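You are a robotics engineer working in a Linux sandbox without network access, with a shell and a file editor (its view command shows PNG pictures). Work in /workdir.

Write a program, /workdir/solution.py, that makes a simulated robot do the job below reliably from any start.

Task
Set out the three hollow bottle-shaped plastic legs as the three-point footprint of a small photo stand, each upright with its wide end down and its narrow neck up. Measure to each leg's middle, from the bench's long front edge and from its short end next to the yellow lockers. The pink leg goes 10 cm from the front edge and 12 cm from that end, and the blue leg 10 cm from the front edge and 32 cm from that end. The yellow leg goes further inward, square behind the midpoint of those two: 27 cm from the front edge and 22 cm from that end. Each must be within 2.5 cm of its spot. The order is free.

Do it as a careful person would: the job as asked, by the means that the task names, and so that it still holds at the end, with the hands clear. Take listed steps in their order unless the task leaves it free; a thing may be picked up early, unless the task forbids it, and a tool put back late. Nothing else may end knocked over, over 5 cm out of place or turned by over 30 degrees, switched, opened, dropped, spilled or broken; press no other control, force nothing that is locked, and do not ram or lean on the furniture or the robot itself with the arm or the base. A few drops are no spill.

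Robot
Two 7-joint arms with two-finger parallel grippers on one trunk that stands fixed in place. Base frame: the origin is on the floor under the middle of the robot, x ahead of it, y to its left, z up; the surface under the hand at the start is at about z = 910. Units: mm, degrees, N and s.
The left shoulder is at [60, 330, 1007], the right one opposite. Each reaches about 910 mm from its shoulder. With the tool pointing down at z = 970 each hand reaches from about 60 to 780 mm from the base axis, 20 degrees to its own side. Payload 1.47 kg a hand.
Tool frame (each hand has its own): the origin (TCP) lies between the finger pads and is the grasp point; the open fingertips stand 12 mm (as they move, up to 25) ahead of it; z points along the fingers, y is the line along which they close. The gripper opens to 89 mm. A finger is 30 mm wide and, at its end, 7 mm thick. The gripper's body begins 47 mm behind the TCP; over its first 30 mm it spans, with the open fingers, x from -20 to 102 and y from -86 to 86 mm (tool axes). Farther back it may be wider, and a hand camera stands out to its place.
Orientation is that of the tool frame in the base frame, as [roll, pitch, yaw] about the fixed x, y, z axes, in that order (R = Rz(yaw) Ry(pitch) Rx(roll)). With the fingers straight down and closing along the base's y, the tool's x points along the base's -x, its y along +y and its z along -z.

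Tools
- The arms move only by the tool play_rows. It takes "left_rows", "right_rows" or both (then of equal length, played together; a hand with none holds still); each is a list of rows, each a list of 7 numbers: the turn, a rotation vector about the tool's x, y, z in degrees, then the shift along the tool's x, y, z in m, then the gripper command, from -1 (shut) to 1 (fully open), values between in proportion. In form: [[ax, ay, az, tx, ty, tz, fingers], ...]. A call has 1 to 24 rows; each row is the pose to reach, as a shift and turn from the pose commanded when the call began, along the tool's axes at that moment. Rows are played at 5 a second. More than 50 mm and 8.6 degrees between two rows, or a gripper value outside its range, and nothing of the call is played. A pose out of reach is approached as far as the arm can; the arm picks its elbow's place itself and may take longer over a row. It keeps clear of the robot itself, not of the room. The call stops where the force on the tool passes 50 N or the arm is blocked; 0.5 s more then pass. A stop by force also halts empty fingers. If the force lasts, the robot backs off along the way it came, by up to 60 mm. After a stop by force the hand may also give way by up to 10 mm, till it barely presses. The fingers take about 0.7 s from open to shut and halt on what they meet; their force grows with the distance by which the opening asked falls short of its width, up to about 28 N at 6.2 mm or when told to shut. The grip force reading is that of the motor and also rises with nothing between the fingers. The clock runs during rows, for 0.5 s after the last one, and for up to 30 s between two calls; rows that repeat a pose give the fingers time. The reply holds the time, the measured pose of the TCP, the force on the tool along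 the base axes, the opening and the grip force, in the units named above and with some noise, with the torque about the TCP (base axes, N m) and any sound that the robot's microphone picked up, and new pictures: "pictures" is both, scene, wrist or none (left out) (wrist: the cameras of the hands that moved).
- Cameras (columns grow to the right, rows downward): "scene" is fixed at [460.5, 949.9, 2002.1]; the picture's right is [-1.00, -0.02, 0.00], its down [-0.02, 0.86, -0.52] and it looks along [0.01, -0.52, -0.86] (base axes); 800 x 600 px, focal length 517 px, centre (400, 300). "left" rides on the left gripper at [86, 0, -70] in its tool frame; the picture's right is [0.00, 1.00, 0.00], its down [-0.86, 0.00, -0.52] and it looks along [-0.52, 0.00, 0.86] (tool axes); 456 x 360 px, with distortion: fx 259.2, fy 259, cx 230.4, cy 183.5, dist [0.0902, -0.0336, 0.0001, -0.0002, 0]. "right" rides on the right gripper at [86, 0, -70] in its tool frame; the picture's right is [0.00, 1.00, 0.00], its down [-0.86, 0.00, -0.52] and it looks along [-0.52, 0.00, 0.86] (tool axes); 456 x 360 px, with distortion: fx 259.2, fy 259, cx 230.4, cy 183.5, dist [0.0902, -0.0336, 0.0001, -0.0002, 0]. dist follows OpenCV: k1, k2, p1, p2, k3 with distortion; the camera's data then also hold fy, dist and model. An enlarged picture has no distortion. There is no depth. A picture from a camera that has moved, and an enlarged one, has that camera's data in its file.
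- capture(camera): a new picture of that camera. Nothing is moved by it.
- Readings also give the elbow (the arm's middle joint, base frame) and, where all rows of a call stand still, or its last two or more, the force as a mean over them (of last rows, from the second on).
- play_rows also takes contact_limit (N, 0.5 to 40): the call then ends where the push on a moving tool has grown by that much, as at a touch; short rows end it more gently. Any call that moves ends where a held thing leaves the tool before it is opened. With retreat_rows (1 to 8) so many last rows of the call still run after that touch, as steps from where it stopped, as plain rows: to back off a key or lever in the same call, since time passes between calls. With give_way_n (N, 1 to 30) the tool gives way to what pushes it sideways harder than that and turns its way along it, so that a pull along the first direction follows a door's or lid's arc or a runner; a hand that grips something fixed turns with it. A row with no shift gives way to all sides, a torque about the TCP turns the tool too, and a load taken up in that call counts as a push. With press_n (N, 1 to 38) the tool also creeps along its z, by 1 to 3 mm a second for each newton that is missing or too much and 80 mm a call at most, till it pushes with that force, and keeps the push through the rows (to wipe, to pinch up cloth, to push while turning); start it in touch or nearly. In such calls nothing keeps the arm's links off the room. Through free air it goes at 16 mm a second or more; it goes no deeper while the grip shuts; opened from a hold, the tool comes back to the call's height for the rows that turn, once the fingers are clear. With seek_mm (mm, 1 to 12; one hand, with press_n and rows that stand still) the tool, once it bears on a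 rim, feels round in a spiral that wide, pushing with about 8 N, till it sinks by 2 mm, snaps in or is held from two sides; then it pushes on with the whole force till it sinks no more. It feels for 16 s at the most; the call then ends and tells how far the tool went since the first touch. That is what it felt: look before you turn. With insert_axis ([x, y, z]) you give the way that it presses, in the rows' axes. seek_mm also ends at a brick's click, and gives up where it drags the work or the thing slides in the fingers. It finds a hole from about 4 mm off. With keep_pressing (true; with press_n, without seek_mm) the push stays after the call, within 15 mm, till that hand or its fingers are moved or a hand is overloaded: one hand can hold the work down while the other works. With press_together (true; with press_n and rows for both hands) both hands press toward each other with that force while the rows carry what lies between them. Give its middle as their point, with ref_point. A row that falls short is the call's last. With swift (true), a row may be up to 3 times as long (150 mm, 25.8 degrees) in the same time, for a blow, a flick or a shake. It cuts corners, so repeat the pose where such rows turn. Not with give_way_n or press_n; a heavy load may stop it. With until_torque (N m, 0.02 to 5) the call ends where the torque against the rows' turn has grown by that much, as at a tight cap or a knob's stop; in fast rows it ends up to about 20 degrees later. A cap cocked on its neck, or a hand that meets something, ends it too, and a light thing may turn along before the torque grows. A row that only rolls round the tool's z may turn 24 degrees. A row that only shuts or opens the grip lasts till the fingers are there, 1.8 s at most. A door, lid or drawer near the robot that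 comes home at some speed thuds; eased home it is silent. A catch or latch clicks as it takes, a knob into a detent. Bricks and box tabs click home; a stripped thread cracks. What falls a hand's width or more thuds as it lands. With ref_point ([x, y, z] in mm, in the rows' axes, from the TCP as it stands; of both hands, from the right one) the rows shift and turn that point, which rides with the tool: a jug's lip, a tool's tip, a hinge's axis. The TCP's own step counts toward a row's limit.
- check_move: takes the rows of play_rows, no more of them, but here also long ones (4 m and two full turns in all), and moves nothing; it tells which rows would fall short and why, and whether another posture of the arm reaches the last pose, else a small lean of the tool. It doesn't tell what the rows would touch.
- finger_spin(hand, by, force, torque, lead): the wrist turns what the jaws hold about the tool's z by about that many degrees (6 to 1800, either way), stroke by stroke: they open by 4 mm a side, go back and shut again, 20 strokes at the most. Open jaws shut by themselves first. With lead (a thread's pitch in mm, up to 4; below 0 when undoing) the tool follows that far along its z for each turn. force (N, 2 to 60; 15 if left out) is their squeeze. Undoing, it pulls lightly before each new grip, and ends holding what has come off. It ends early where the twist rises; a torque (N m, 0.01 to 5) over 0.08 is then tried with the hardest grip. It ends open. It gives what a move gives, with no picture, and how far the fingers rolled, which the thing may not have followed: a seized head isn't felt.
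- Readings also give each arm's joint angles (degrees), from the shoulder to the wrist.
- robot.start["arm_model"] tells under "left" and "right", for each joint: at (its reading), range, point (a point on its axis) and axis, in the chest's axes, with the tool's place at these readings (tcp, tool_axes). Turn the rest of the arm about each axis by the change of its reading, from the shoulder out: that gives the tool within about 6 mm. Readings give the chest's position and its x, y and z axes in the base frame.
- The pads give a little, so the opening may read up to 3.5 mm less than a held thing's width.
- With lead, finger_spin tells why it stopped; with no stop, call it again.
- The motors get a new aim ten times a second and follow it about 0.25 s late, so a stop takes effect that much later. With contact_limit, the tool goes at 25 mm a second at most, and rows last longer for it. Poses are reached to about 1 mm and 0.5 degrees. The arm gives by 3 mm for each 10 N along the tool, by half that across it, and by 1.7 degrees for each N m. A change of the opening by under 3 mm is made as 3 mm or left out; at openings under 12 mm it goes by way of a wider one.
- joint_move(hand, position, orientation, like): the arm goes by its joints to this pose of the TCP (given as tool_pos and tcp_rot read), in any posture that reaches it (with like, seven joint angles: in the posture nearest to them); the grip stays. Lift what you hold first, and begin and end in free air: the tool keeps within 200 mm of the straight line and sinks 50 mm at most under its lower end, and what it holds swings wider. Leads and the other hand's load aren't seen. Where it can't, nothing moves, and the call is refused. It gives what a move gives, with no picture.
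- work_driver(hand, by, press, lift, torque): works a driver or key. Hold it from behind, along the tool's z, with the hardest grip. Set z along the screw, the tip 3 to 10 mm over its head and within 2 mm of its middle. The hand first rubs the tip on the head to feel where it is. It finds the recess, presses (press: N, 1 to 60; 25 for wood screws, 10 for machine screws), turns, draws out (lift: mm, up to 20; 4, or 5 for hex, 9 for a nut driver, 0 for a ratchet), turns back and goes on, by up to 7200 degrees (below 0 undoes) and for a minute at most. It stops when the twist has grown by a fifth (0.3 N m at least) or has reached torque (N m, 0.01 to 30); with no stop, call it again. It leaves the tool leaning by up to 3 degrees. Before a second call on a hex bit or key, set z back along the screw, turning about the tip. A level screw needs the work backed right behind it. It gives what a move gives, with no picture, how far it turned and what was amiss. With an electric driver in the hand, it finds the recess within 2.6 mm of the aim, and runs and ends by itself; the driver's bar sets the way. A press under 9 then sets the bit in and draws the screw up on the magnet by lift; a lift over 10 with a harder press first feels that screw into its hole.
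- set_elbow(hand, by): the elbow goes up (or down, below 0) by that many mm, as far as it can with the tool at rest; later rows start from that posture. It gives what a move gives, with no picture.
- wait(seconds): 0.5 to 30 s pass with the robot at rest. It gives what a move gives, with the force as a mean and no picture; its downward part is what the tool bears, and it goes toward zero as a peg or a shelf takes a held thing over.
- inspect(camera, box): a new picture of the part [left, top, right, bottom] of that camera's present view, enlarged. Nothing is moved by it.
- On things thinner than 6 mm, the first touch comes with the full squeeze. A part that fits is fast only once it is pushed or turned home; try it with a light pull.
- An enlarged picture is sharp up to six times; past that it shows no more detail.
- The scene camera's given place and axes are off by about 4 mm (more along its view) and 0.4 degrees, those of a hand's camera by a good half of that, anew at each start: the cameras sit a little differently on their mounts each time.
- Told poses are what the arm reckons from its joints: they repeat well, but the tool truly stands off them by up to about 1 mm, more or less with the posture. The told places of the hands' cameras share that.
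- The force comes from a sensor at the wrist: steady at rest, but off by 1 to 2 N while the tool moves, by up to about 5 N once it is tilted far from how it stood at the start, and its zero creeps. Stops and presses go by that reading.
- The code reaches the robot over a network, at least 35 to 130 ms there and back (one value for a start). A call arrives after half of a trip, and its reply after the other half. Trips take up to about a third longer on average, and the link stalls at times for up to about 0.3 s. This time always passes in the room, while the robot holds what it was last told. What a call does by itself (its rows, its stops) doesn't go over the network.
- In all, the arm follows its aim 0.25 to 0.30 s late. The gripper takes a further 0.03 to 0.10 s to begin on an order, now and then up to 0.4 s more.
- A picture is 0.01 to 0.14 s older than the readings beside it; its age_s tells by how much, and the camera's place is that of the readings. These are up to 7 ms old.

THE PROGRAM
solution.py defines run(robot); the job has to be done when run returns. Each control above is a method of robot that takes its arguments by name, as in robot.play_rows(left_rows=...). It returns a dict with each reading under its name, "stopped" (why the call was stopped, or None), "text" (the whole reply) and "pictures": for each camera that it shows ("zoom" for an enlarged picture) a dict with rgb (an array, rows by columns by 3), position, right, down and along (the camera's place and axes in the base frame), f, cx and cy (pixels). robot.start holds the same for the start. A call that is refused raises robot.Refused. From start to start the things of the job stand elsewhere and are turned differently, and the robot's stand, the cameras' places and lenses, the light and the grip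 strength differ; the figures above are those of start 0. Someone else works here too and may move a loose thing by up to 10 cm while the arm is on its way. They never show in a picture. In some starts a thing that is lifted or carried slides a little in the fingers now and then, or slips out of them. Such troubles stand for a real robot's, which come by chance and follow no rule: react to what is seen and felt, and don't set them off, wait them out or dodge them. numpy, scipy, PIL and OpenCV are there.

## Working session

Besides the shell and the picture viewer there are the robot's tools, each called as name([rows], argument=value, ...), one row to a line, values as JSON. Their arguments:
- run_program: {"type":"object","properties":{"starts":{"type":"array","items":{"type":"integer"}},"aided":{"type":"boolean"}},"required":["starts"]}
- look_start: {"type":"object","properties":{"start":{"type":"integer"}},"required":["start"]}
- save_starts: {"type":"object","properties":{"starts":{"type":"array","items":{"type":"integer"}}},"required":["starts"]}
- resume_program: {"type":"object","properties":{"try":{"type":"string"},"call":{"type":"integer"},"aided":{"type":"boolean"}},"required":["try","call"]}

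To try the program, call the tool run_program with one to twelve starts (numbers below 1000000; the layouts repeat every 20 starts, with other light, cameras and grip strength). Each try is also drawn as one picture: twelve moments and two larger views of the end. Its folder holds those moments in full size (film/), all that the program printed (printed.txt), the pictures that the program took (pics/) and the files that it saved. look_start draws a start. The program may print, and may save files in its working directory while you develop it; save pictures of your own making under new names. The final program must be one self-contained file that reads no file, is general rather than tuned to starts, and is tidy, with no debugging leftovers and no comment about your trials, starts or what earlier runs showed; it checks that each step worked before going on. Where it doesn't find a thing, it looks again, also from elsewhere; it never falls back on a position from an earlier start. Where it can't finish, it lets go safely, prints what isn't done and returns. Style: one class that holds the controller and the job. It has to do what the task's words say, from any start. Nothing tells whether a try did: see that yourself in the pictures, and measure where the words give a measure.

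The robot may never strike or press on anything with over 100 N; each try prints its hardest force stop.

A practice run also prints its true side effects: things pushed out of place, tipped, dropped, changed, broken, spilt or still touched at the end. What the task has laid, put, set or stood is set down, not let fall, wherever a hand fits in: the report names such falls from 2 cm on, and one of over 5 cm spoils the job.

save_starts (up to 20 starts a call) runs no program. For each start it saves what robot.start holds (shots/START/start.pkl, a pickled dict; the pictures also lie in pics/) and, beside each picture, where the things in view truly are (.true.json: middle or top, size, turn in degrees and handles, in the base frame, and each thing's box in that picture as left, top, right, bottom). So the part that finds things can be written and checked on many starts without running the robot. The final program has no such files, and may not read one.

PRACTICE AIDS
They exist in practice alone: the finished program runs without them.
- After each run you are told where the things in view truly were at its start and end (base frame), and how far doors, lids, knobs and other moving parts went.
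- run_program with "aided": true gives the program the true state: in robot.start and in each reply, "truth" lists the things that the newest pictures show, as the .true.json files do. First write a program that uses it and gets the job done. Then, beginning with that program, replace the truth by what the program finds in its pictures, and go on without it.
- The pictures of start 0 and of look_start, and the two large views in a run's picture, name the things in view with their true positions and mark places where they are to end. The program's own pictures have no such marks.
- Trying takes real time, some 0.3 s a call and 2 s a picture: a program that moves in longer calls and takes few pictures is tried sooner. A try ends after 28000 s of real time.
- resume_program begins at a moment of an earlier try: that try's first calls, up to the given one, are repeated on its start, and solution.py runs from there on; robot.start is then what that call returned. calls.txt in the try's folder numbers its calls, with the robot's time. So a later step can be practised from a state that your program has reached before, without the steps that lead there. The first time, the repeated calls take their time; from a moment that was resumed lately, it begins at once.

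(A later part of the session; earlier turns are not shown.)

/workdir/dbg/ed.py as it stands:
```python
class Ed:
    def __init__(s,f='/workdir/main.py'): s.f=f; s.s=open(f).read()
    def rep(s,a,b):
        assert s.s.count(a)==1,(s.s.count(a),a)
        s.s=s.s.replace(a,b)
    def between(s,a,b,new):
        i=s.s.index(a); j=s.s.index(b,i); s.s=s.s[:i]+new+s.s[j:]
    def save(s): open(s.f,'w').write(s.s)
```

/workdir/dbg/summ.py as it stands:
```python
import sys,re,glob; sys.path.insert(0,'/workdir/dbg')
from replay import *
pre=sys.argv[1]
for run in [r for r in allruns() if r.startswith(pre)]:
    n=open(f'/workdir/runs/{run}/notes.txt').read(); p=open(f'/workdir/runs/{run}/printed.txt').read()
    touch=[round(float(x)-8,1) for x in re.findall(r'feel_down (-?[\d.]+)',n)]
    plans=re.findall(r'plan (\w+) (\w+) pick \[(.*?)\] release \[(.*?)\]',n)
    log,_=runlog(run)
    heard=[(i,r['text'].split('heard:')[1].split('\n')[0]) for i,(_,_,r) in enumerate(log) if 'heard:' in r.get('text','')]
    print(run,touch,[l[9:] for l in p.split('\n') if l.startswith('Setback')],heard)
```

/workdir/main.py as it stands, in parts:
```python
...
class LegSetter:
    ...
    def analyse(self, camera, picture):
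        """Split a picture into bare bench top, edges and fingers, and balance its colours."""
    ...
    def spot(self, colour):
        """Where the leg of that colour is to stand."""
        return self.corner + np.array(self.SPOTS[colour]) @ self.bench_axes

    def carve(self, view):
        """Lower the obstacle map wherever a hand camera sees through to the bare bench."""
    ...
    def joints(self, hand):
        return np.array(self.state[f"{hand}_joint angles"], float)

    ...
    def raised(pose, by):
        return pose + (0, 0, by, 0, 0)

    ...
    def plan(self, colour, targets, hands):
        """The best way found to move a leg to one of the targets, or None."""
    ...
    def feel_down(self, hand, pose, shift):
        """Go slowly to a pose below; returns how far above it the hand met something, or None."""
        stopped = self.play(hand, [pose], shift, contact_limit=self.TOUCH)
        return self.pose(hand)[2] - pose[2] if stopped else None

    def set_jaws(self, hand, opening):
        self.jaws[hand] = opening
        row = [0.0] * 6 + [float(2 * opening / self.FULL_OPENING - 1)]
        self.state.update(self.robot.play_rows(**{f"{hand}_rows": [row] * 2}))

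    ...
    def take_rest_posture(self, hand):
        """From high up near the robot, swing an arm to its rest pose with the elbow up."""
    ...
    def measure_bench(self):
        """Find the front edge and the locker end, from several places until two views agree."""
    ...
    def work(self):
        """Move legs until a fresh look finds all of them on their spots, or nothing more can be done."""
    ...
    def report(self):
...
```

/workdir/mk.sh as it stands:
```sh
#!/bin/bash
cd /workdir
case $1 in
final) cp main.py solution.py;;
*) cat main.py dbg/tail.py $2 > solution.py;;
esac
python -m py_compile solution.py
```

```bash
cd /workdir && python - <<'E'
import sys; sys.path.insert(0,'dbg')
from ed import Ed
e=Ed()
e.rep("SURE_UPRIGHT, SURE_FALLEN = (0.68, 0.75), (0.76, 0.93)","SURE_UPRIGHT, SURE_FALLEN = (0.70, 0.75), (0.78, 0.97)")
e.rep("""        del self.legs[plan.colour]
        self.feel_down(hand, self.raised(now, z - 8 - now[2]), 3.0)
        self.set_jaws(hand, plan.width + self.SLACK)
""","""        self.feel_down(hand, self.raised(now, z - 8 - now[2]), 3.0)
        self.set_jaws(hand, plan.width + self.SLACK)
        del self.legs[plan.colour]
""")
e.save()
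E
cat > dbg/hook_block.py <<'E'


def HOOK(job, r, notes):
    """Test only: put the legs on each other's spots, then let the program do the job."""
    for hand in job.SIDE:
        job.carve(job.analyse(hand, r.start["pictures"][hand]))
        job.take_rest_posture(hand)
    job.measure_bench()
    true = dict(job.SPOTS)
    job.SPOTS = {"pink": (110.0, 300.0), "blue": (250.0, 230.0), "yellow": (115.0, 140.0)}
    job.work()
    job.report()
    notes.append("SWAPPED")
    job.SPOTS = true
    job.tries = dict.fromkeys(job.SPOTS, 0)
    job.work()
    job.report()
E
./mk.sh dev dbg/hook_block.py
```

```text
(no output)
```

run_program(starts=[3,11], aided=true)

```text
start 3: the program ran to its end; ended at 243 s after 208 calls; force stops 0; side effects: none; picture: runs/011_start3/film.png
truly, at the start (base frame, mm): pink pipe reducer middle [573.0, -47.0, 935.0], turned 132.0 degrees; packing bench top top [630.0, 300.0, 910.0], turned 90.0 degrees; blue pipe reducer middle [572.0, 411.0, 935.0], turned 94.0 degrees; yellow pipe reducer middle [489.0, 117.0, 935.0], turned -116.0 degrees
truly, at the end (base frame, mm): pink pipe reducer middle [432.0, -181.0, 935.0], turned 149.0 degrees; packing bench top top [630.0, 300.0, 910.0], turned 90.0 degrees; blue pipe reducer middle [431.0, 17.0, 935.0], turned 30.0 degrees; yellow pipe reducer middle [600.0, -83.0, 935.0], turned -130.0 degrees; marker pen middle [450.0, 550.0, 919.0], turned 90.0 degrees; kit cabinet rook drawer middle [787.0, 464.0, 1171.0], slid to 0.0 (shut 0.0, open 156.0); kit cabinet reducer drawer middle [787.0, 464.0, 1093.0], slid to 0.0 (shut 0.0, open 156.0); dispatch box middle [760.0, 600.0, 1276.0], turned 90.0 degrees; kit cabinet axle bearing drawer middle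 [787.0, 464.0, 1015.0], slid to 0.0 (shut 0.0, open 156.0)
truly, parts that move: kit cabinet rook drawer slides from 0 (shut) to 156 (open) mm: 0 at the start, 0 to 0 on the way, 0 at the end; kit cabinet reducer drawer slides from 0 (shut) to 156 (open) mm: 0 at the start, 0 to 0 on the way, 0 at the end; kit cabinet axle bearing drawer slides from 0 (shut) to 156 (open) mm: 0 at the start, 0 to 0 on the way, 0 at the end; kit cabinet cap drawer slides from 0 (shut) to 156 (open) mm: 0 at the start, 0 to 0 on the way, 0 at the end; kit cabinet house drawer slides from 0 (shut) to 156 (open) mm: 0 at the start, 0 to 0 on the way, 0 at the end; kit cabinet box drawer slides from 0 (shut) to 156 (open) mm: 0 at the start, 0 to 0 on the way, 0 at the end; kit cabinet tyre drawer slides from 0 (shut) to 156 (open) mm: 0 at the start, 0 to 0 on the way, 0 at the end; kit cabinet dome drawer slides from 0 (shut) to 156 (open) mm: 0 at the start, 0 to 0 on the way, 0 at the end
Done: the pink leg stands 110 mm from the front edge and 299 mm from the end.
Done: the blue leg stands 256 mm from the front edge and 229 mm from the end.
Done: the yellow leg stands 115 mm from the front edge and 137 mm from the end.
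Setback: the pink leg slipped in the fingers.
Setback: the pink leg slipped in the fingers.
Done: the pink leg stands 101 mm from the front edge and 119 mm from the end.
Done: the blue leg stands 100 mm from the front edge and 319 mm from the end.
Done: the yellow leg stands 271 mm from the front edge and 218 mm from the end.

start 11: the program ran to its end; ended at 274 s after 220 calls; force stops 0; side effects: none; picture: runs/011_start11/film.png
truly, at the start (base frame, mm): pink pipe reducer middle [608.0, -55.0, 935.0], turned 170.0 degrees; packing bench top top [630.0, 250.0, 910.0], turned 90.0 degrees; blue pipe reducer middle [438.0, 254.0, 935.0], turned -149.0 degrees; yellow pipe reducer middle [586.0, -318.0, 935.0], turned 174.0 degrees; tape dispenser middle [750.0, 180.0, 946.0], turned -110.0 degrees
truly, at the end (base frame, mm): pink pipe reducer middle [433.0, -233.0, 935.0], turned 155.0 degrees; packing bench top top [630.0, 250.0, 910.0], turned 90.0 degrees; blue pipe reducer middle [431.0, -32.0, 935.0], turned -124.0 degrees; yellow pipe reducer middle [600.0, -132.0, 935.0], turned -140.0 degrees; marker pen middle [450.0, 500.0, 919.0], turned 90.0 degrees; kit cabinet rook drawer middle [787.0, 414.0, 1171.0], slid to 0.0 (shut 0.0, open 156.0); green model house middle [725.0, 526.0, 1022.0], turned 97.0 degrees; dispatch box middle [760.0, 550.0, 1276.0], turned 90.0 degrees; kit cabinet reducer drawer middle [787.0, 414.0, 1093.0], slid to 0.0 (shut 0.0, open 156.0); packing list middle [500.0, 700.0, 910.0], its own corners [[611.0, 636.0, 910.0], [598.0, 783.0, 910.0], [389.0, 765.0, 911.0], [402.0, 617.0, 911.0]], 100% lying open; kit cabinet box drawer middle [787.0, 550.0, 1093.0], slid to 0.0 (shut 0.0,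 open 156.0); kit cabinet axle bearing drawer middle [787.0, 414.0, 1015.0], slid to 0.0 (shut 0.0, open 156.0)
truly, parts that move: kit cabinet rook drawer slides from 0 (shut) to 156 (open) mm: 0 at the start, 0 to 0 on the way, 0 at the end; kit cabinet reducer drawer slides from 0 (shut) to 156 (open) mm: 0 at the start, 0 to 0 on the way, 0 at the end; kit cabinet box drawer slides from 0 (shut) to 156 (open) mm: 0 at the start, 0 to 0 on the way, 0 at the end; kit cabinet axle bearing drawer slides from 0 (shut) to 156 (open) mm: 0 at the start, 0 to 0 on the way, 0 at the end; kit cabinet cap drawer slides from 0 (shut) to 156 (open) mm: 0 at the start, 0 to 0 on the way, 0 at the end
Setback: the blue leg slipped in the fingers.
Setback: the blue leg slipped in the fingers.
Done: the pink leg stands 111 mm from the front edge and 297 mm from the end.
Done: the blue leg stands 251 mm from the front edge and 227 mm from the end.
Done: the yellow leg stands 116 mm from the front edge and 137 mm from the end.
Setback: the yellow leg slipped in the fingers.
Done: the pink leg stands 102 mm from the front edge and 117 mm from the end.
Done: the blue leg stands 100 mm from the front edge and 317 mm from the end.
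Done: the yellow leg stands 269 mm from the front edge and 217 mm from the end.
```

```bash
cd /workdir && awk 'length>120{print FILENAME": "FNR": "length}' main.py; python -m pyflakes main.py 2>&1 | head; python - <<'E'
import re
s=open('/workdir/main.py').read()
names=set(re.findall(r'\b([A-Z][A-Z_]{2,})\b',s))
for n in sorted(names):
    c=len(re.findall(r'\b'+n+r'\b',s))
    if c<2: print('const',n,c)
for n in re.findall(r'def (\w+)',s):
    c=len(re.findall(r'\b'+n+r'\b',s))
    if c<2: print('def',n,c)
E
python dbg/summ.py 011
```

```text
main.py: 635: 121
python3.13: No module named pyflakes
def __init__ 1
011_start3 [0.3, 0.8, 1.1, 0.8, 0.0, -0.4, 14.7, -0.2] ['the pink leg slipped in the fingers.', 'the pink leg slipped in the fingers.'] []
011_start11 [-0.3, -0.4, 0.8, -0.1, 0.2, 0.5, 0.5] ['the blue leg slipped in the fingers.', 'the blue leg slipped in the fingers.', 'the yellow leg slipped in the fingers.'] []
```

View /workdir/runs/011_start11/film.png

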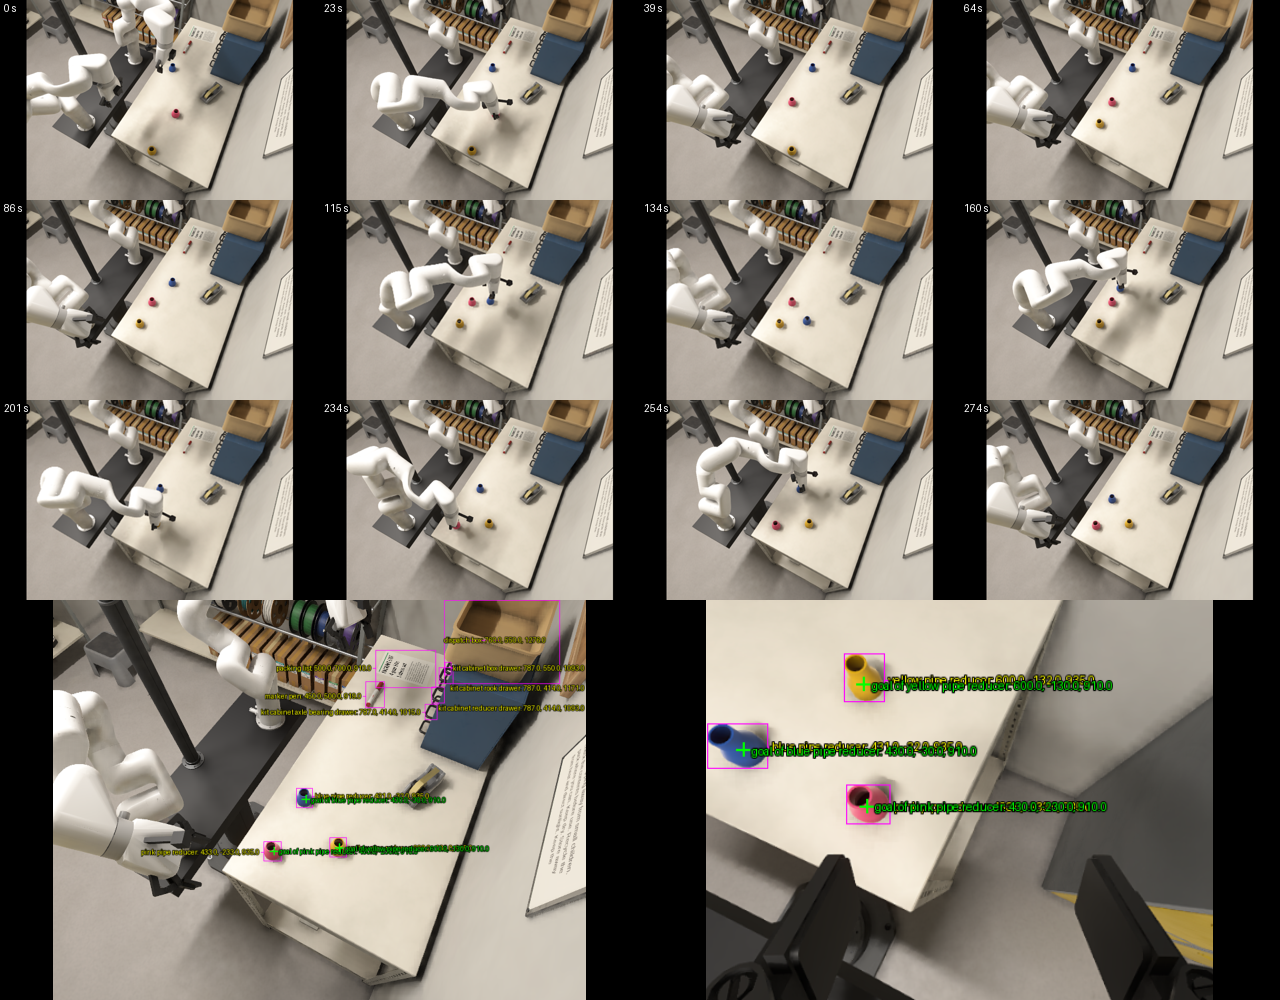

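```bash
cd /workdir && python - <<'E'
import sys; sys.path.insert(0,'dbg')
from ed import Ed
e=Ed()
e.rep("""            leg = self.legs[colour]
            in_the_way = any(np.linalg.norm(leg.middle[:2] - self.spot(other)) < 90 for other in room if other != colour)
""","""            now = self.legs[colour].middle[:2]
            in_the_way = any(np.linalg.norm(now - self.spot(other)) < 90 for other in room if other != colour)
""")
e.rep("""    def joints(self, hand):
""","""    def joints(self, hand):
""")
e.save()
E
./mk.sh final; cmp main.py solution.py && md5sum solution.py
```

```text
df27f55d5f981290f6b1c8a837c05fc5  solution.py
```

run_program(starts=[40,41,42,43,44,45,46,47,48,49])

```text
start 40: the program ran to its end; ended at 105 s after 93 calls; force stops 0; side effects: none; picture: runs/012_start40/film.png
truly, at the start (base frame, mm): pink pipe reducer middle [721.0, -63.0, 935.0], turned -49.0 degrees; packing bench top top [630.0, 250.0, 910.0], turned 90.0 degrees; blue pipe reducer middle [385.0, 358.0, 935.0], turned -23.0 degrees; yellow pipe reducer middle [515.0, -104.0, 935.0], turned 153.0 degrees; tape dispenser middle [750.0, 180.0, 946.0], turned -110.0 degrees
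truly, at the end (base frame, mm): pink pipe reducer middle [431.0, -223.0, 935.0], turned -63.0 degrees; packing bench top top [630.0, 250.0, 910.0], turned 90.0 degrees; blue pipe reducer middle [435.0, -26.0, 935.0], turned -52.0 degrees; yellow pipe reducer middle [601.0, -123.0, 935.0], turned 152.0 degrees; marker pen middle [450.0, 500.0, 919.0], turned 90.0 degrees; green model house middle [725.0, 526.0, 1022.0], turned 97.0 degrees; dispatch box middle [760.0, 550.0, 1276.0], turned 90.0 degrees; kit cabinet reducer drawer middle [787.0, 414.0, 1093.0], slid to 0.0 (shut 0.0, open 156.0); packing list middle [500.0, 700.0, 910.0], its own corners [[611.0, 636.0, 910.0], [598.0, 783.0, 910.0], [389.0, 765.0, 911.0], [402.0, 617.0, 911.0]], 100% lying open; kit cabinet box drawer middle [787.0, 550.0, 1093.0], slid to 0.0 (shut 0.0, open 156.0); kit cabinet axle bearing drawer middle [787.0, 414.0, 1015.0], slid to 0.0 (shut 0.0, open 156.0)
truly, parts that move: kit cabinet axle bearing drawer slides from 0 (shut) to 156 (open) mm: 0 at the start, 0 to 0 on the way, 0 at the end; kit cabinet reducer drawer slides from 0 (shut) to 156 (open) mm: 0 at the start, 0 to 0 on the way, 0 at the end; kit cabinet box drawer slides from 0 (shut) to 156 (open) mm: 0 at the start, 0 to 0 on the way, 0 at the end; kit cabinet cap drawer slides from 0 (shut) to 156 (open) mm: 0 at the start, 0 to 0 on the way, 0 at the end
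Setback: the blue leg is no longer where it was.
Done: the pink leg stands 100 mm from the front edge and 125 mm from the end.
Done: the blue leg stands 103 mm from the front edge and 321 mm from the end.
Done: the yellow leg stands 268 mm from the front edge and 224 mm from the end.

start 41: the program ran to its end; ended at 135 s after 113 calls; force stops 0; side effects: none; picture: runs/012_start41/film.png
truly, at the start (base frame, mm): pink pipe reducer middle [608.0, 15.0, 935.0], turned 21.0 degrees; packing bench top top [630.0, 300.0, 910.0], turned 90.0 degrees; blue pipe reducer middle [486.0, 128.0, 935.0], turned -79.0 degrees; yellow pipe reducer middle [631.0, -254.0, 935.0], turned -166.0 degrees
truly, at the end (base frame, mm): pink pipe reducer middle [434.0, -183.0, 935.0], turned 22.0 degrees; packing bench top top [630.0, 300.0, 910.0], turned 90.0 degrees; blue pipe reducer middle [435.0, 15.0, 935.0], turned -79.0 degrees; yellow pipe reducer middle [602.0, -84.0, 935.0], turned -165.0 degrees; marker pen middle [450.0, 550.0, 919.0], turned 90.0 degrees; kit cabinet reducer drawer middle [787.0, 464.0, 1093.0], slid to 0.0 (shut 0.0, open 156.0); second left locker bank door middle [508.0, -801.0, 1141.0], turned to 0.0 degrees (shut 0.0, open 105.0); dispatch box middle [760.0, 600.0, 1276.0], turned 90.0 degrees; kit cabinet axle bearing drawer middle [787.0, 464.0, 1015.0], slid to 0.0 (shut 0.0, open 156.0)
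truly, parts that move: kit cabinet reducer drawer slides from 0 (shut) to 156 (open) mm: 0 at the start, 0 to 0 on the way, 0 at the end; kit cabinet axle bearing drawer slides from 0 (shut) to 156 (open) mm: 0 at the start, 0 to 0 on the way, 0 at the end; second left locker bank door turns from 0 (shut) to 105 (open) degrees: 0 at the start, 0 to 0 on the way, 0 at the end
Setback: the yellow leg slipped in the fingers.
Setback: the yellow leg slipped in the fingers.
Done: the pink leg stands 102 mm from the front edge and 116 mm from the end.
Done: the blue leg stands 103 mm from the front edge and 315 mm from the end.
Done: the yellow leg stands 271 mm from the front edge and 215 mm from the end.

start 42: the program ran to its end; ended at 148 s after 125 calls; force stops 0; side effects: none; picture: runs/012_start42/film.png
truly, at the start (base frame, mm): pink pipe reducer middle [587.0, -158.0, 935.0], turned -123.0 degrees; packing bench top top [630.0, 300.0, 910.0], turned 90.0 degrees; blue pipe reducer middle [481.0, 384.0, 935.0], turned 30.0 degrees; yellow pipe reducer middle [523.0, 135.0, 935.0], turned -98.0 degrees
truly, at the end (base frame, mm): pink pipe reducer middle [435.0, -179.0, 935.0], turned -123.0 degrees; packing bench top top [630.0, 300.0, 910.0], turned 90.0 degrees; blue pipe reducer middle [436.0, 20.0, 935.0], turned 0.0 degrees; yellow pipe reducer middle [603.0, -79.0, 935.0], turned -95.0 degrees; marker pen middle [450.0, 550.0, 919.0], turned 90.0 degrees; kit cabinet rook drawer middle [787.0, 464.0, 1171.0], slid to 0.0 (shut 0.0, open 156.0); kit cabinet reducer drawer middle [787.0, 464.0, 1093.0], slid to 0.0 (shut 0.0, open 156.0); second left locker bank door middle [508.0, -801.0, 1141.0], turned to 0.0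 degrees (shut 0.0, open 105.0); dispatch box middle [760.0, 600.0, 1276.0], turned 90.0 degrees; kit cabinet axle bearing drawer middle [787.0, 464.0, 1015.0], slid to 0.0 (shut 0.0, open 156.0); kit cabinet pawn drawer middle [787.0, 600.0, 1171.0], slid to 0.0 (shut 0.0, open 156.0)
truly, parts that move: kit cabinet rook drawer slides from 0 (shut) to 156 (open) mm: 0 at the start, 0 to 0 on the way, 0 at the end; kit cabinet reducer drawer slides from 0 (shut) to 156 (open) mm: 0 at the start, 0 to 0 on the way, 0 at the end; kit cabinet axle bearing drawer slides from 0 (shut) to 156 (open) mm: 0 at the start, 0 to 0 on the way, 0 at the end; kit cabinet pawn drawer slides from 0 (shut) to 156 (open) mm: 0 at the start, 0 to 0 on the way, 0 at the end; second left locker bank door turns from 0 (shut) to 105 (open) degrees: 0 at the start, 0 to 0 on the way, 0 at the end; kit cabinet cap drawer slides from 0 (shut) to 156 (open) mm: 0 at the start, 0 to 0 on the way, 0 at the end; kit cabinet house drawer slides from 0 (shut) to 156 (open) mm: 0 at the start, 0 to 0 on the way, 0 at the end; kit cabinet box drawer slides from 0 (shut) to 156 (open) mm: 0 at the start, 0 to 0 on the way, 0 at the end
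Setback: the pink leg is no longer where it was.
Setback: the yellow leg slipped in the fingers.
Setback: the yellow leg slipped in the fingers.
Done: the pink leg stands 103 mm from the front edge and 121 mm from the end.
Done: the blue leg stands 103 mm from the front edge and 318 mm from the end.
Done: the yellow leg stands 268 mm from the front edge and 220 mm from the end.

start 43: the program ran to its end; ended at 100 s after 81 calls; force stops 0; side effects: none; picture: runs/012_start43/film.png
truly, at the start (base frame, mm): pink pipe reducer middle [573.0, -47.0, 935.0], turned 132.0 degrees; packing bench top top [630.0, 300.0, 910.0], turned 90.0 degrees; blue pipe reducer middle [572.0, 411.0, 935.0], turned 94.0 degrees; yellow pipe reducer middle [489.0, 117.0, 935.0], turned -116.0 degrees; marker pen middle [450.0, 550.0, 919.0], turned 90.0 degrees
truly, at the end (base frame, mm): pink pipe reducer middle [432.0, -176.0, 935.0], turned 132.0 degrees; packing bench top top [630.0, 300.0, 910.0], turned 90.0 degrees; blue pipe reducer middle [431.0, 21.0, 935.0], turned -177.0 degrees; yellow pipe reducer middle [601.0, -78.0, 935.0], turned -131.0 degrees; marker pen middle [450.0, 550.0, 919.0], turned 90.0 degrees; kit cabinet rook drawer middle [787.0, 464.0, 1171.0], slid to 0.0 (shut 0.0, open 156.0); kit cabinet reducer drawer middle [787.0, 464.0, 1093.0], slid to 0.0 (shut 0.0, open 156.0); second left locker bank door middle [508.0, -801.0, 1141.0], turned to 0.0 degrees (shut 0.0, open 105.0); dispatch box middle [760.0, 600.0, 1276.0], turned 90.0 degrees; kit cabinet axle bearing drawer middle [787.0, 464.0, 1015.0], slid to 0.0 (shut 0.0, open 156.0)
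truly, parts that move: kit cabinet rook drawer slides from 0 (shut) to 156 (open) mm: 0 at the start, 0 to 0 on the way, 0 at the end; kit cabinet reducer drawer slides from 0 (shut) to 156 (open) mm: 0 at the start, 0 to 0 on the way, 0 at the end; kit cabinet axle bearing drawer slides from 0 (shut) to 156 (open) mm: 0 at the start, 0 to 0 on the way, 0 at the end; second left locker bank door turns from 0 (shut) to 105 (open) degrees: 0 at the start, 0 to 0 on the way, 0 at the end; kit cabinet cap drawer slides from 0 (shut) to 156 (open) mm: 0 at the start, 0 to 0 on the way, 0 at the end; kit cabinet house drawer slides from 0 (shut) to 156 (open) mm: 0 at the start, 0 to 0 on the way, 0 at the end; kit cabinet box drawer slides from 0 (shut) to 156 (open) mm: 0 at the start, 0 to 0 on the way, 0 at the end; kit cabinet tyre drawer slides from 0 (shut) to 156 (open) mm: 0 at the start, 0 to 0 on the way, 0 at the end
Done: the pink leg stands 101 mm from the front edge and 123 mm from the end.
Done: the blue leg stands 100 mm from the front edge and 319 mm from the end.
Done: the yellow leg stands 270 mm from the front edge and 221 mm from the end.

start 44: the program ran to its end; ended at 118 s after 95 calls; force stops 0; side effects: none; picture: runs/012_start44/film.png
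truly, at the start (base frame, mm): pink pipe reducer middle [653.0, -176.0, 935.0], turned -14.0 degrees; packing bench top top [630.0, 250.0, 910.0], turned 90.0 degrees; blue pipe reducer middle [578.0, 329.0, 935.0], turned -68.0 degrees; yellow pipe reducer middle [627.0, -272.0, 935.0], turned 137.0 degrees
truly, at the end (base frame, mm): pink pipe reducer middle [425.0, -232.0, 935.0], turned -3.0 degrees; packing bench top top [630.0, 250.0, 910.0], turned 90.0 degrees; blue pipe reducer middle [425.0, -32.0, 935.0], turned -145.0 degrees; yellow pipe reducer middle [595.0, -131.0, 935.0], turned 137.0 degrees; marker pen middle [450.0, 500.0, 919.0], turned 90.0 degrees; kit cabinet rook drawer middle [787.0, 414.0, 1171.0], slid to 0.0 (shut 0.0, open 156.0); green model house middle [725.0, 526.0, 1022.0], turned 97.0 degrees; dispatch box middle [760.0, 550.0, 1276.0], turned 90.0 degrees; kit cabinet reducer drawer middle [787.0, 414.0, 1093.0], slid to 0.0 (shut 0.0, open 156.0); packing list middle [500.0, 700.0, 910.0], its own corners [[611.0, 636.0, 910.0], [598.0, 783.0, 910.0], [389.0, 765.0, 911.0], [402.0, 617.0, 911.0]], 100% lying open; kit cabinet box drawer middle [787.0, 550.0, 1093.0], slid to 0.0 (shut 0.0, open 156.0); kit cabinet axle bearing drawer middle [787.0, 414.0, 1015.0], slid to 0.0 (shut 0.0, open 156.0)
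truly, parts that move: kit cabinet rook drawer slides from 0 (shut) to 156 (open) mm: 0 at the start, 0 to 0 on the way, 0 at the end; kit cabinet reducer drawer slides from 0 (shut) to 156 (open) mm: 0 at the start, 0 to 0 on the way, 0 at the end; kit cabinet box drawer slides from 0 (shut) to 156 (open) mm: 0 at the start, 0 to 0 on the way, 0 at the end; kit cabinet axle bearing drawer slides from 0 (shut) to 156 (open) mm: 0 at the start, 0 to 0 on the way, 0 at the end; kit cabinet cap drawer slides from 0 (shut) to 156 (open) mm: 0 at the start, 0 to 0 on the way, 0 at the end; kit cabinet house drawer slides from 0 (shut) to 156 (open) mm: 0 at the start, 0 to 0 on the way, 0 at the end; kit cabinet tyre drawer slides from 0 (shut) to 156 (open) mm: 0 at the start, 0 to 0 on the way, 0 at the end; kit cabinet sample drawer slides from 0 (shut) to 156 (open) mm: 0 at the start, 0 to 0 on the way, 0 at the end
Setback: the pink leg slipped in the fingers.
Done: the pink leg stands 97 mm from the front edge and 119 mm from the end.
Done: the blue leg stands 97 mm from the front edge and 325 mm from the end.
Done: the yellow leg stands 272 mm from the front edge and 223 mm from the end.

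start 45: the program ran to its end; ended at 131 s after 117 calls; force stops 0; side effects: none; picture: runs/012_start45/film.png
truly, at the start (base frame, mm): pink pipe reducer middle [709.0, -26.0, 935.0], turned 50.0 degrees; packing bench top top [680.0, 300.0, 910.0], turned 90.0 degrees; blue pipe reducer middle [531.0, 290.0, 935.0], turned -132.0 degrees; yellow pipe reducer middle [664.0, -255.0, 935.0], turned -41.0 degrees
truly, at the end (base frame, mm): pink pipe reducer middle [493.0, -176.0, 935.0], turned 33.0 degrees; packing bench top top [680.0, 300.0, 910.0], turned 90.0 degrees; blue pipe reducer middle [481.0, 22.0, 935.0], turned -163.0 degrees; yellow pipe reducer middle [650.0, -79.0, 935.0], turned -42.0 degrees; marker pen middle [500.0, 550.0, 919.0], turned 90.0 degrees; second left locker bank door middle [558.0, -801.0, 1141.0], turned to 0.0 degrees (shut 0.0, open 105.0)
truly, parts that move: second left locker bank door turns from 0 (shut) to 105 (open) degrees: 0 at the start, 0 to 0 on the way, 0 at the end; kit cabinet axle bearing drawer slides from 0 (shut) to 156 (open) mm: 0 at the start, 0 to 0 on the way, 0 at the end; kit cabinet reducer drawer slides from 0 (shut) to 156 (open) mm: 0 at the start, 0 to 0 on the way, 0 at the end; kit cabinet cap drawer slides from 0 (shut) to 156 (open) mm: 0 at the start, 0 to 0 on the way, 0 at the end; kit cabinet rook drawer slides from 0 (shut) to 156 (open) mm: 0 at the start, 0 to 0 on the way, 0 at the end; kit cabinet house drawer slides from 0 (shut) to 156 (open) mm: 0 at the start, 0 to 0 on the way, 0 at the end; kit cabinet box drawer slides from 0 (shut) to 156 (open) mm: 0 at the start, 0 to 0 on the way, 0 at the end; kit cabinet tyre drawer slides from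 0 (shut) to 156 (open) mm: 0 at the start, 0 to 0 on the way, 0 at the end
Setback: the pink leg slipped in the fingers.
Setback: the blue leg is no longer where it was.
Done: the pink leg stands 113 mm from the front edge and 122 mm from the end.
Done: the blue leg stands 100 mm from the front edge and 320 mm from the end.
Done: the yellow leg stands 271 mm from the front edge and 220 mm from the end.

start 46: the program ran to its end; ended at 96 s after 80 calls; force stops 0; side effects: none; picture: runs/012_start46/film.png
truly, at the start (base frame, mm): pink pipe reducer middle [578.0, -216.0, 935.0], turned 17.0 degrees; packing bench top top [580.0, 250.0, 910.0], turned 90.0 degrees; blue pipe reducer middle [401.0, 238.0, 935.0], turned -147.0 degrees; yellow pipe reducer middle [456.0, -181.0, 935.0], turned -165.0 degrees; tape dispenser middle [700.0, 180.0, 946.0], turned -110.0 degrees
truly, at the end (base frame, mm): pink pipe reducer middle [377.0, -229.0, 935.0], turned 17.0 degrees; packing bench top top [580.0, 250.0, 910.0], turned 90.0 degrees; blue pipe reducer middle [379.0, -30.0, 935.0], turned 169.0 degrees; yellow pipe reducer middle [546.0, -130.0, 935.0], turned -165.0 degrees; marker pen middle [400.0, 500.0, 919.0], turned 90.0 degrees; dispatch box middle [710.0, 550.0, 1276.0], turned 90.0 degrees; green model house middle [675.0, 526.0, 1022.0], turned 97.0 degrees; kit cabinet reducer drawer middle [737.0, 414.0, 1093.0], slid to 0.0 (shut 0.0, open 156.0); kit cabinet box drawer middle [737.0, 550.0, 1093.0], slid to 0.0 (shut 0.0, open 156.0); kit cabinet axle bearing drawer middle [737.0, 414.0, 1015.0], slid to 0.0 (shut 0.0, open 156.0); kit cabinet house drawer middle [737.0, 550.0, 1015.0], slid to 0.0 (shut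 0.0, open 156.0); packing list middle [450.0, 700.0, 910.0], its own corners [[561.0, 636.0, 910.0], [548.0, 783.0, 910.0], [339.0, 765.0, 911.0], [352.0, 617.0, 911.0]], 100% lying open; kit cabinet cap drawer middle [737.0, 414.0, 937.0], slid to 0.0 (shut 0.0, open 156.0)
truly, parts that move: kit cabinet reducer drawer slides from 0 (shut) to 156 (open) mm: 0 at the start, 0 to 0 on the way, 0 at the end; kit cabinet axle bearing drawer slides from 0 (shut) to 156 (open) mm: 0 at the start, 0 to 0 on the way, 0 at the end; kit cabinet cap drawer slides from 0 (shut) to 156 (open) mm: 0 at the start, 0 to 0 on the way, 0 at the end; kit cabinet box drawer slides from 0 (shut) to 156 (open) mm: 0 at the start, 0 to 0 on the way, 0 at the end; kit cabinet house drawer slides from 0 (shut) to 156 (open) mm: 0 at the start, 0 to 0 on the way, 0 at the end
Done: the pink leg stands 99 mm from the front edge and 121 mm from the end.
Done: the blue leg stands 101 mm from the front edge and 322 mm from the end.
Done: the yellow leg stands 271 mm from the front edge and 221 mm from the end.

start 47: the program ran to its end; ended at 98 s after 90 calls; force stops 0; side effects: none; picture: runs/012_start47/film.png
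truly, at the start (base frame, mm): pink pipe reducer middle [536.0, -88.0, 935.0], turned -79.0 degrees; packing bench top top [630.0, 300.0, 910.0], turned 90.0 degrees; blue pipe reducer middle [531.0, 193.0, 935.0], turned 179.0 degrees; yellow pipe reducer middle [629.0, -221.0, 935.0], turned -51.0 degrees
truly, at the end (base frame, mm): pink pipe reducer middle [431.0, -181.0, 935.0], turned -81.0 degrees; packing bench top top [630.0, 300.0, 910.0], turned 90.0 degrees; blue pipe reducer middle [427.0, 18.0, 935.0], turned 163.0 degrees; yellow pipe reducer middle [600.0, -80.0, 935.0], turned -50.0 degrees; marker pen middle [450.0, 550.0, 919.0], turned 90.0 degrees; kit cabinet rook drawer middle [787.0, 464.0, 1171.0], slid to 0.0 (shut 0.0, open 156.0); kit cabinet reducer drawer middle [787.0, 464.0, 1093.0], slid to 0.0 (shut 0.0, open 156.0); second left locker bank door middle [508.0, -801.0, 1141.0], turned to 0.0 degrees (shut 0.0, open 105.0); dispatch box middle [760.0, 600.0, 1276.0], turned 90.0 degrees; kit cabinet axle bearing drawer middle [787.0, 464.0, 1015.0], slid to 0.0 (shut 0.0, open 156.0); kit cabinet pawn drawer middle [787.0, 600.0, 1171.0], slid to 0.0 (shut 0.0, open 156.0)
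truly, parts that move: kit cabinet rook drawer slides from 0 (shut) to 156 (open) mm: 0 at the start, 0 to 0 on the way, 0 at the end; kit cabinet reducer drawer slides from 0 (shut) to 156 (open) mm: 0 at the start, 0 to 0 on the way, 0 at the end; kit cabinet axle bearing drawer slides from 0 (shut) to 156 (open) mm: 0 at the start, 0 to 0 on the way, 0 at the end; kit cabinet pawn drawer slides from 0 (shut) to 156 (open) mm: 0 at the start, 0 to 0 on the way, 0 at the end; second left locker bank door turns from 0 (shut) to 105 (open) degrees: 0 at the start, 0 to 0 on the way, 0 at the end; kit cabinet cap drawer slides from 0 (shut) to 156 (open) mm: 0 at the start, 0 to 0 on the way, 0 at the end
Setback: the pink leg is no longer where it was.
Done: the pink leg stands 101 mm from the front edge and 117 mm from the end.
Done: the blue leg stands 97 mm from the front edge and 318 mm from the end.
Done: the yellow leg stands 271 mm from the front edge and 219 mm from the end.

start 48: the program ran to its end; ended at 106 s after 95 calls; force stops 0; side effects: none; picture: runs/012_start48/film.png
truly, at the start (base frame, mm): pink pipe reducer middle [538.0, -102.0, 935.0], turned -138.0 degrees; packing bench top top [630.0, 250.0, 910.0], turned 90.0 degrees; blue pipe reducer middle [506.0, 135.0, 935.0], turned 53.0 degrees; yellow pipe reducer middle [597.0, -240.0, 935.0], turned -140.0 degrees
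truly, at the end (base frame, mm): pink pipe reducer middle [430.0, -225.0, 935.0], turned -152.0 degrees; packing bench top top [630.0, 250.0, 910.0], turned 90.0 degrees; blue pipe reducer middle [431.0, -25.0, 935.0], turned 17.0 degrees; yellow pipe reducer middle [599.0, -126.0, 935.0], turned -140.0 degrees; marker pen middle [450.0, 500.0, 919.0], turned 90.0 degrees; kit cabinet rook drawer middle [787.0, 414.0, 1171.0], slid to 0.0 (shut 0.0, open 156.0); green model house middle [725.0, 526.0, 1022.0], turned 97.0 degrees; dispatch box middle [760.0, 550.0, 1276.0], turned 90.0 degrees; kit cabinet reducer drawer middle [787.0, 414.0, 1093.0], slid to 0.0 (shut 0.0, open 156.0); kit cabinet pawn drawer middle [787.0, 550.0, 1171.0], slid to 0.0 (shut 0.0, open 156.0); packing list middle [500.0, 700.0, 910.0], its own corners [[611.0, 636.0, 910.0], [598.0, 783.0, 910.0], [389.0, 765.0, 911.0], [402.0, 617.0, 911.0]], 100% lying open; kit cabinet box drawer middle [787.0, 550.0, 1093.0], slid to 0.0 (shut 0.0, open 156.0); kit cabinet axle bearing drawer middle [787.0, 414.0, 1015.0], slid to 0.0 (shut 0.0, open 156.0)
truly, parts that move: kit cabinet rook drawer slides from 0 (shut) to 156 (open) mm: 0 at the start, 0 to 0 on the way, 0 at the end; kit cabinet reducer drawer slides from 0 (shut) to 156 (open) mm: 0 at the start, 0 to 0 on the way, 0 at the end; kit cabinet pawn drawer slides from 0 (shut) to 156 (open) mm: 0 at the start, 0 to 0 on the way, 0 at the end; kit cabinet box drawer slides from 0 (shut) to 156 (open) mm: 0 at the start, 0 to 0 on the way, 0 at the end; kit cabinet axle bearing drawer slides from 0 (shut) to 156 (open) mm: 0 at the start, 0 to 0 on the way, 0 at the end; kit cabinet cap drawer slides from 0 (shut) to 156 (open) mm: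 0 at the start, 0 to 0 on the way, 0 at the end
Setback: the blue leg slipped in the fingers.
Done: the pink leg stands 100 mm from the front edge and 123 mm from the end.
Done: the blue leg stands 100 mm from the front edge and 324 mm from the end.
Done: the yellow leg stands 269 mm from the front edge and 222 mm from the end.

start 49: the program ran to its end; ended at 109 s after 92 calls; force stops 0; side effects: none; picture: runs/012_start49/film.png
truly, at the start (base frame, mm): pink pipe reducer middle [628.0, 148.0, 935.0], turned -107.0 degrees; packing bench top top [630.0, 300.0, 910.0], turned 90.0 degrees; blue pipe reducer middle [420.0, 222.0, 935.0], turned 83.0 degrees; yellow pipe reducer middle [536.0, -183.0, 935.0], turned -132.0 degrees
truly, at the end (base frame, mm): pink pipe reducer middle [429.0, -183.0, 935.0], turned -137.0 degrees; packing bench top top [630.0, 300.0, 910.0], turned 90.0 degrees; blue pipe reducer middle [429.0, 17.0, 935.0], turned 69.0 degrees; yellow pipe reducer middle [599.0, -82.0, 935.0], turned -132.0 degrees; marker pen middle [450.0, 550.0, 919.0], turned 90.0 degrees; kit cabinet rook drawer middle [787.0, 464.0, 1171.0], slid to 0.0 (shut 0.0, open 156.0); kit cabinet reducer drawer middle [787.0, 464.0, 1093.0], slid to 0.0 (shut 0.0, open 156.0); second left locker bank door middle [508.0, -801.0, 1141.0], turned to 0.0 degrees (shut 0.0, open 105.0); dispatch box middle [760.0, 600.0, 1276.0], turned 90.0 degrees; kit cabinet axle bearing drawer middle [787.0, 464.0, 1015.0], slid to 0.0 (shut 0.0, open 156.0)
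truly, parts that move: kit cabinet rook drawer slides from 0 (shut) to 156 (open) mm: 0 at the start, 0 to 0 on the way, 0 at the end; kit cabinet reducer drawer slides from 0 (shut) to 156 (open) mm: 0 at the start, 0 to 0 on the way, 0 at the end; kit cabinet axle bearing drawer slides from 0 (shut) to 156 (open) mm: 0 at the start, 0 to 0 on the way, 0 at the end; second left locker bank door turns from 0 (shut) to 105 (open) degrees: 0 at the start, 0 to 0 on the way, 0 at the end; kit cabinet cap drawer slides from 0 (shut) to 156 (open) mm: 0 at the start, 0 to 0 on the way, 0 at the end
Setback: the yellow leg is no longer where it was.
Done: the pink leg stands 100 mm from the front edge and 116 mm from the end.
Done: the blue leg stands 99 mm from the front edge and 318 mm from the end.
Done: the yellow leg stands 270 mm from the front edge and 217 mm from the end.
```

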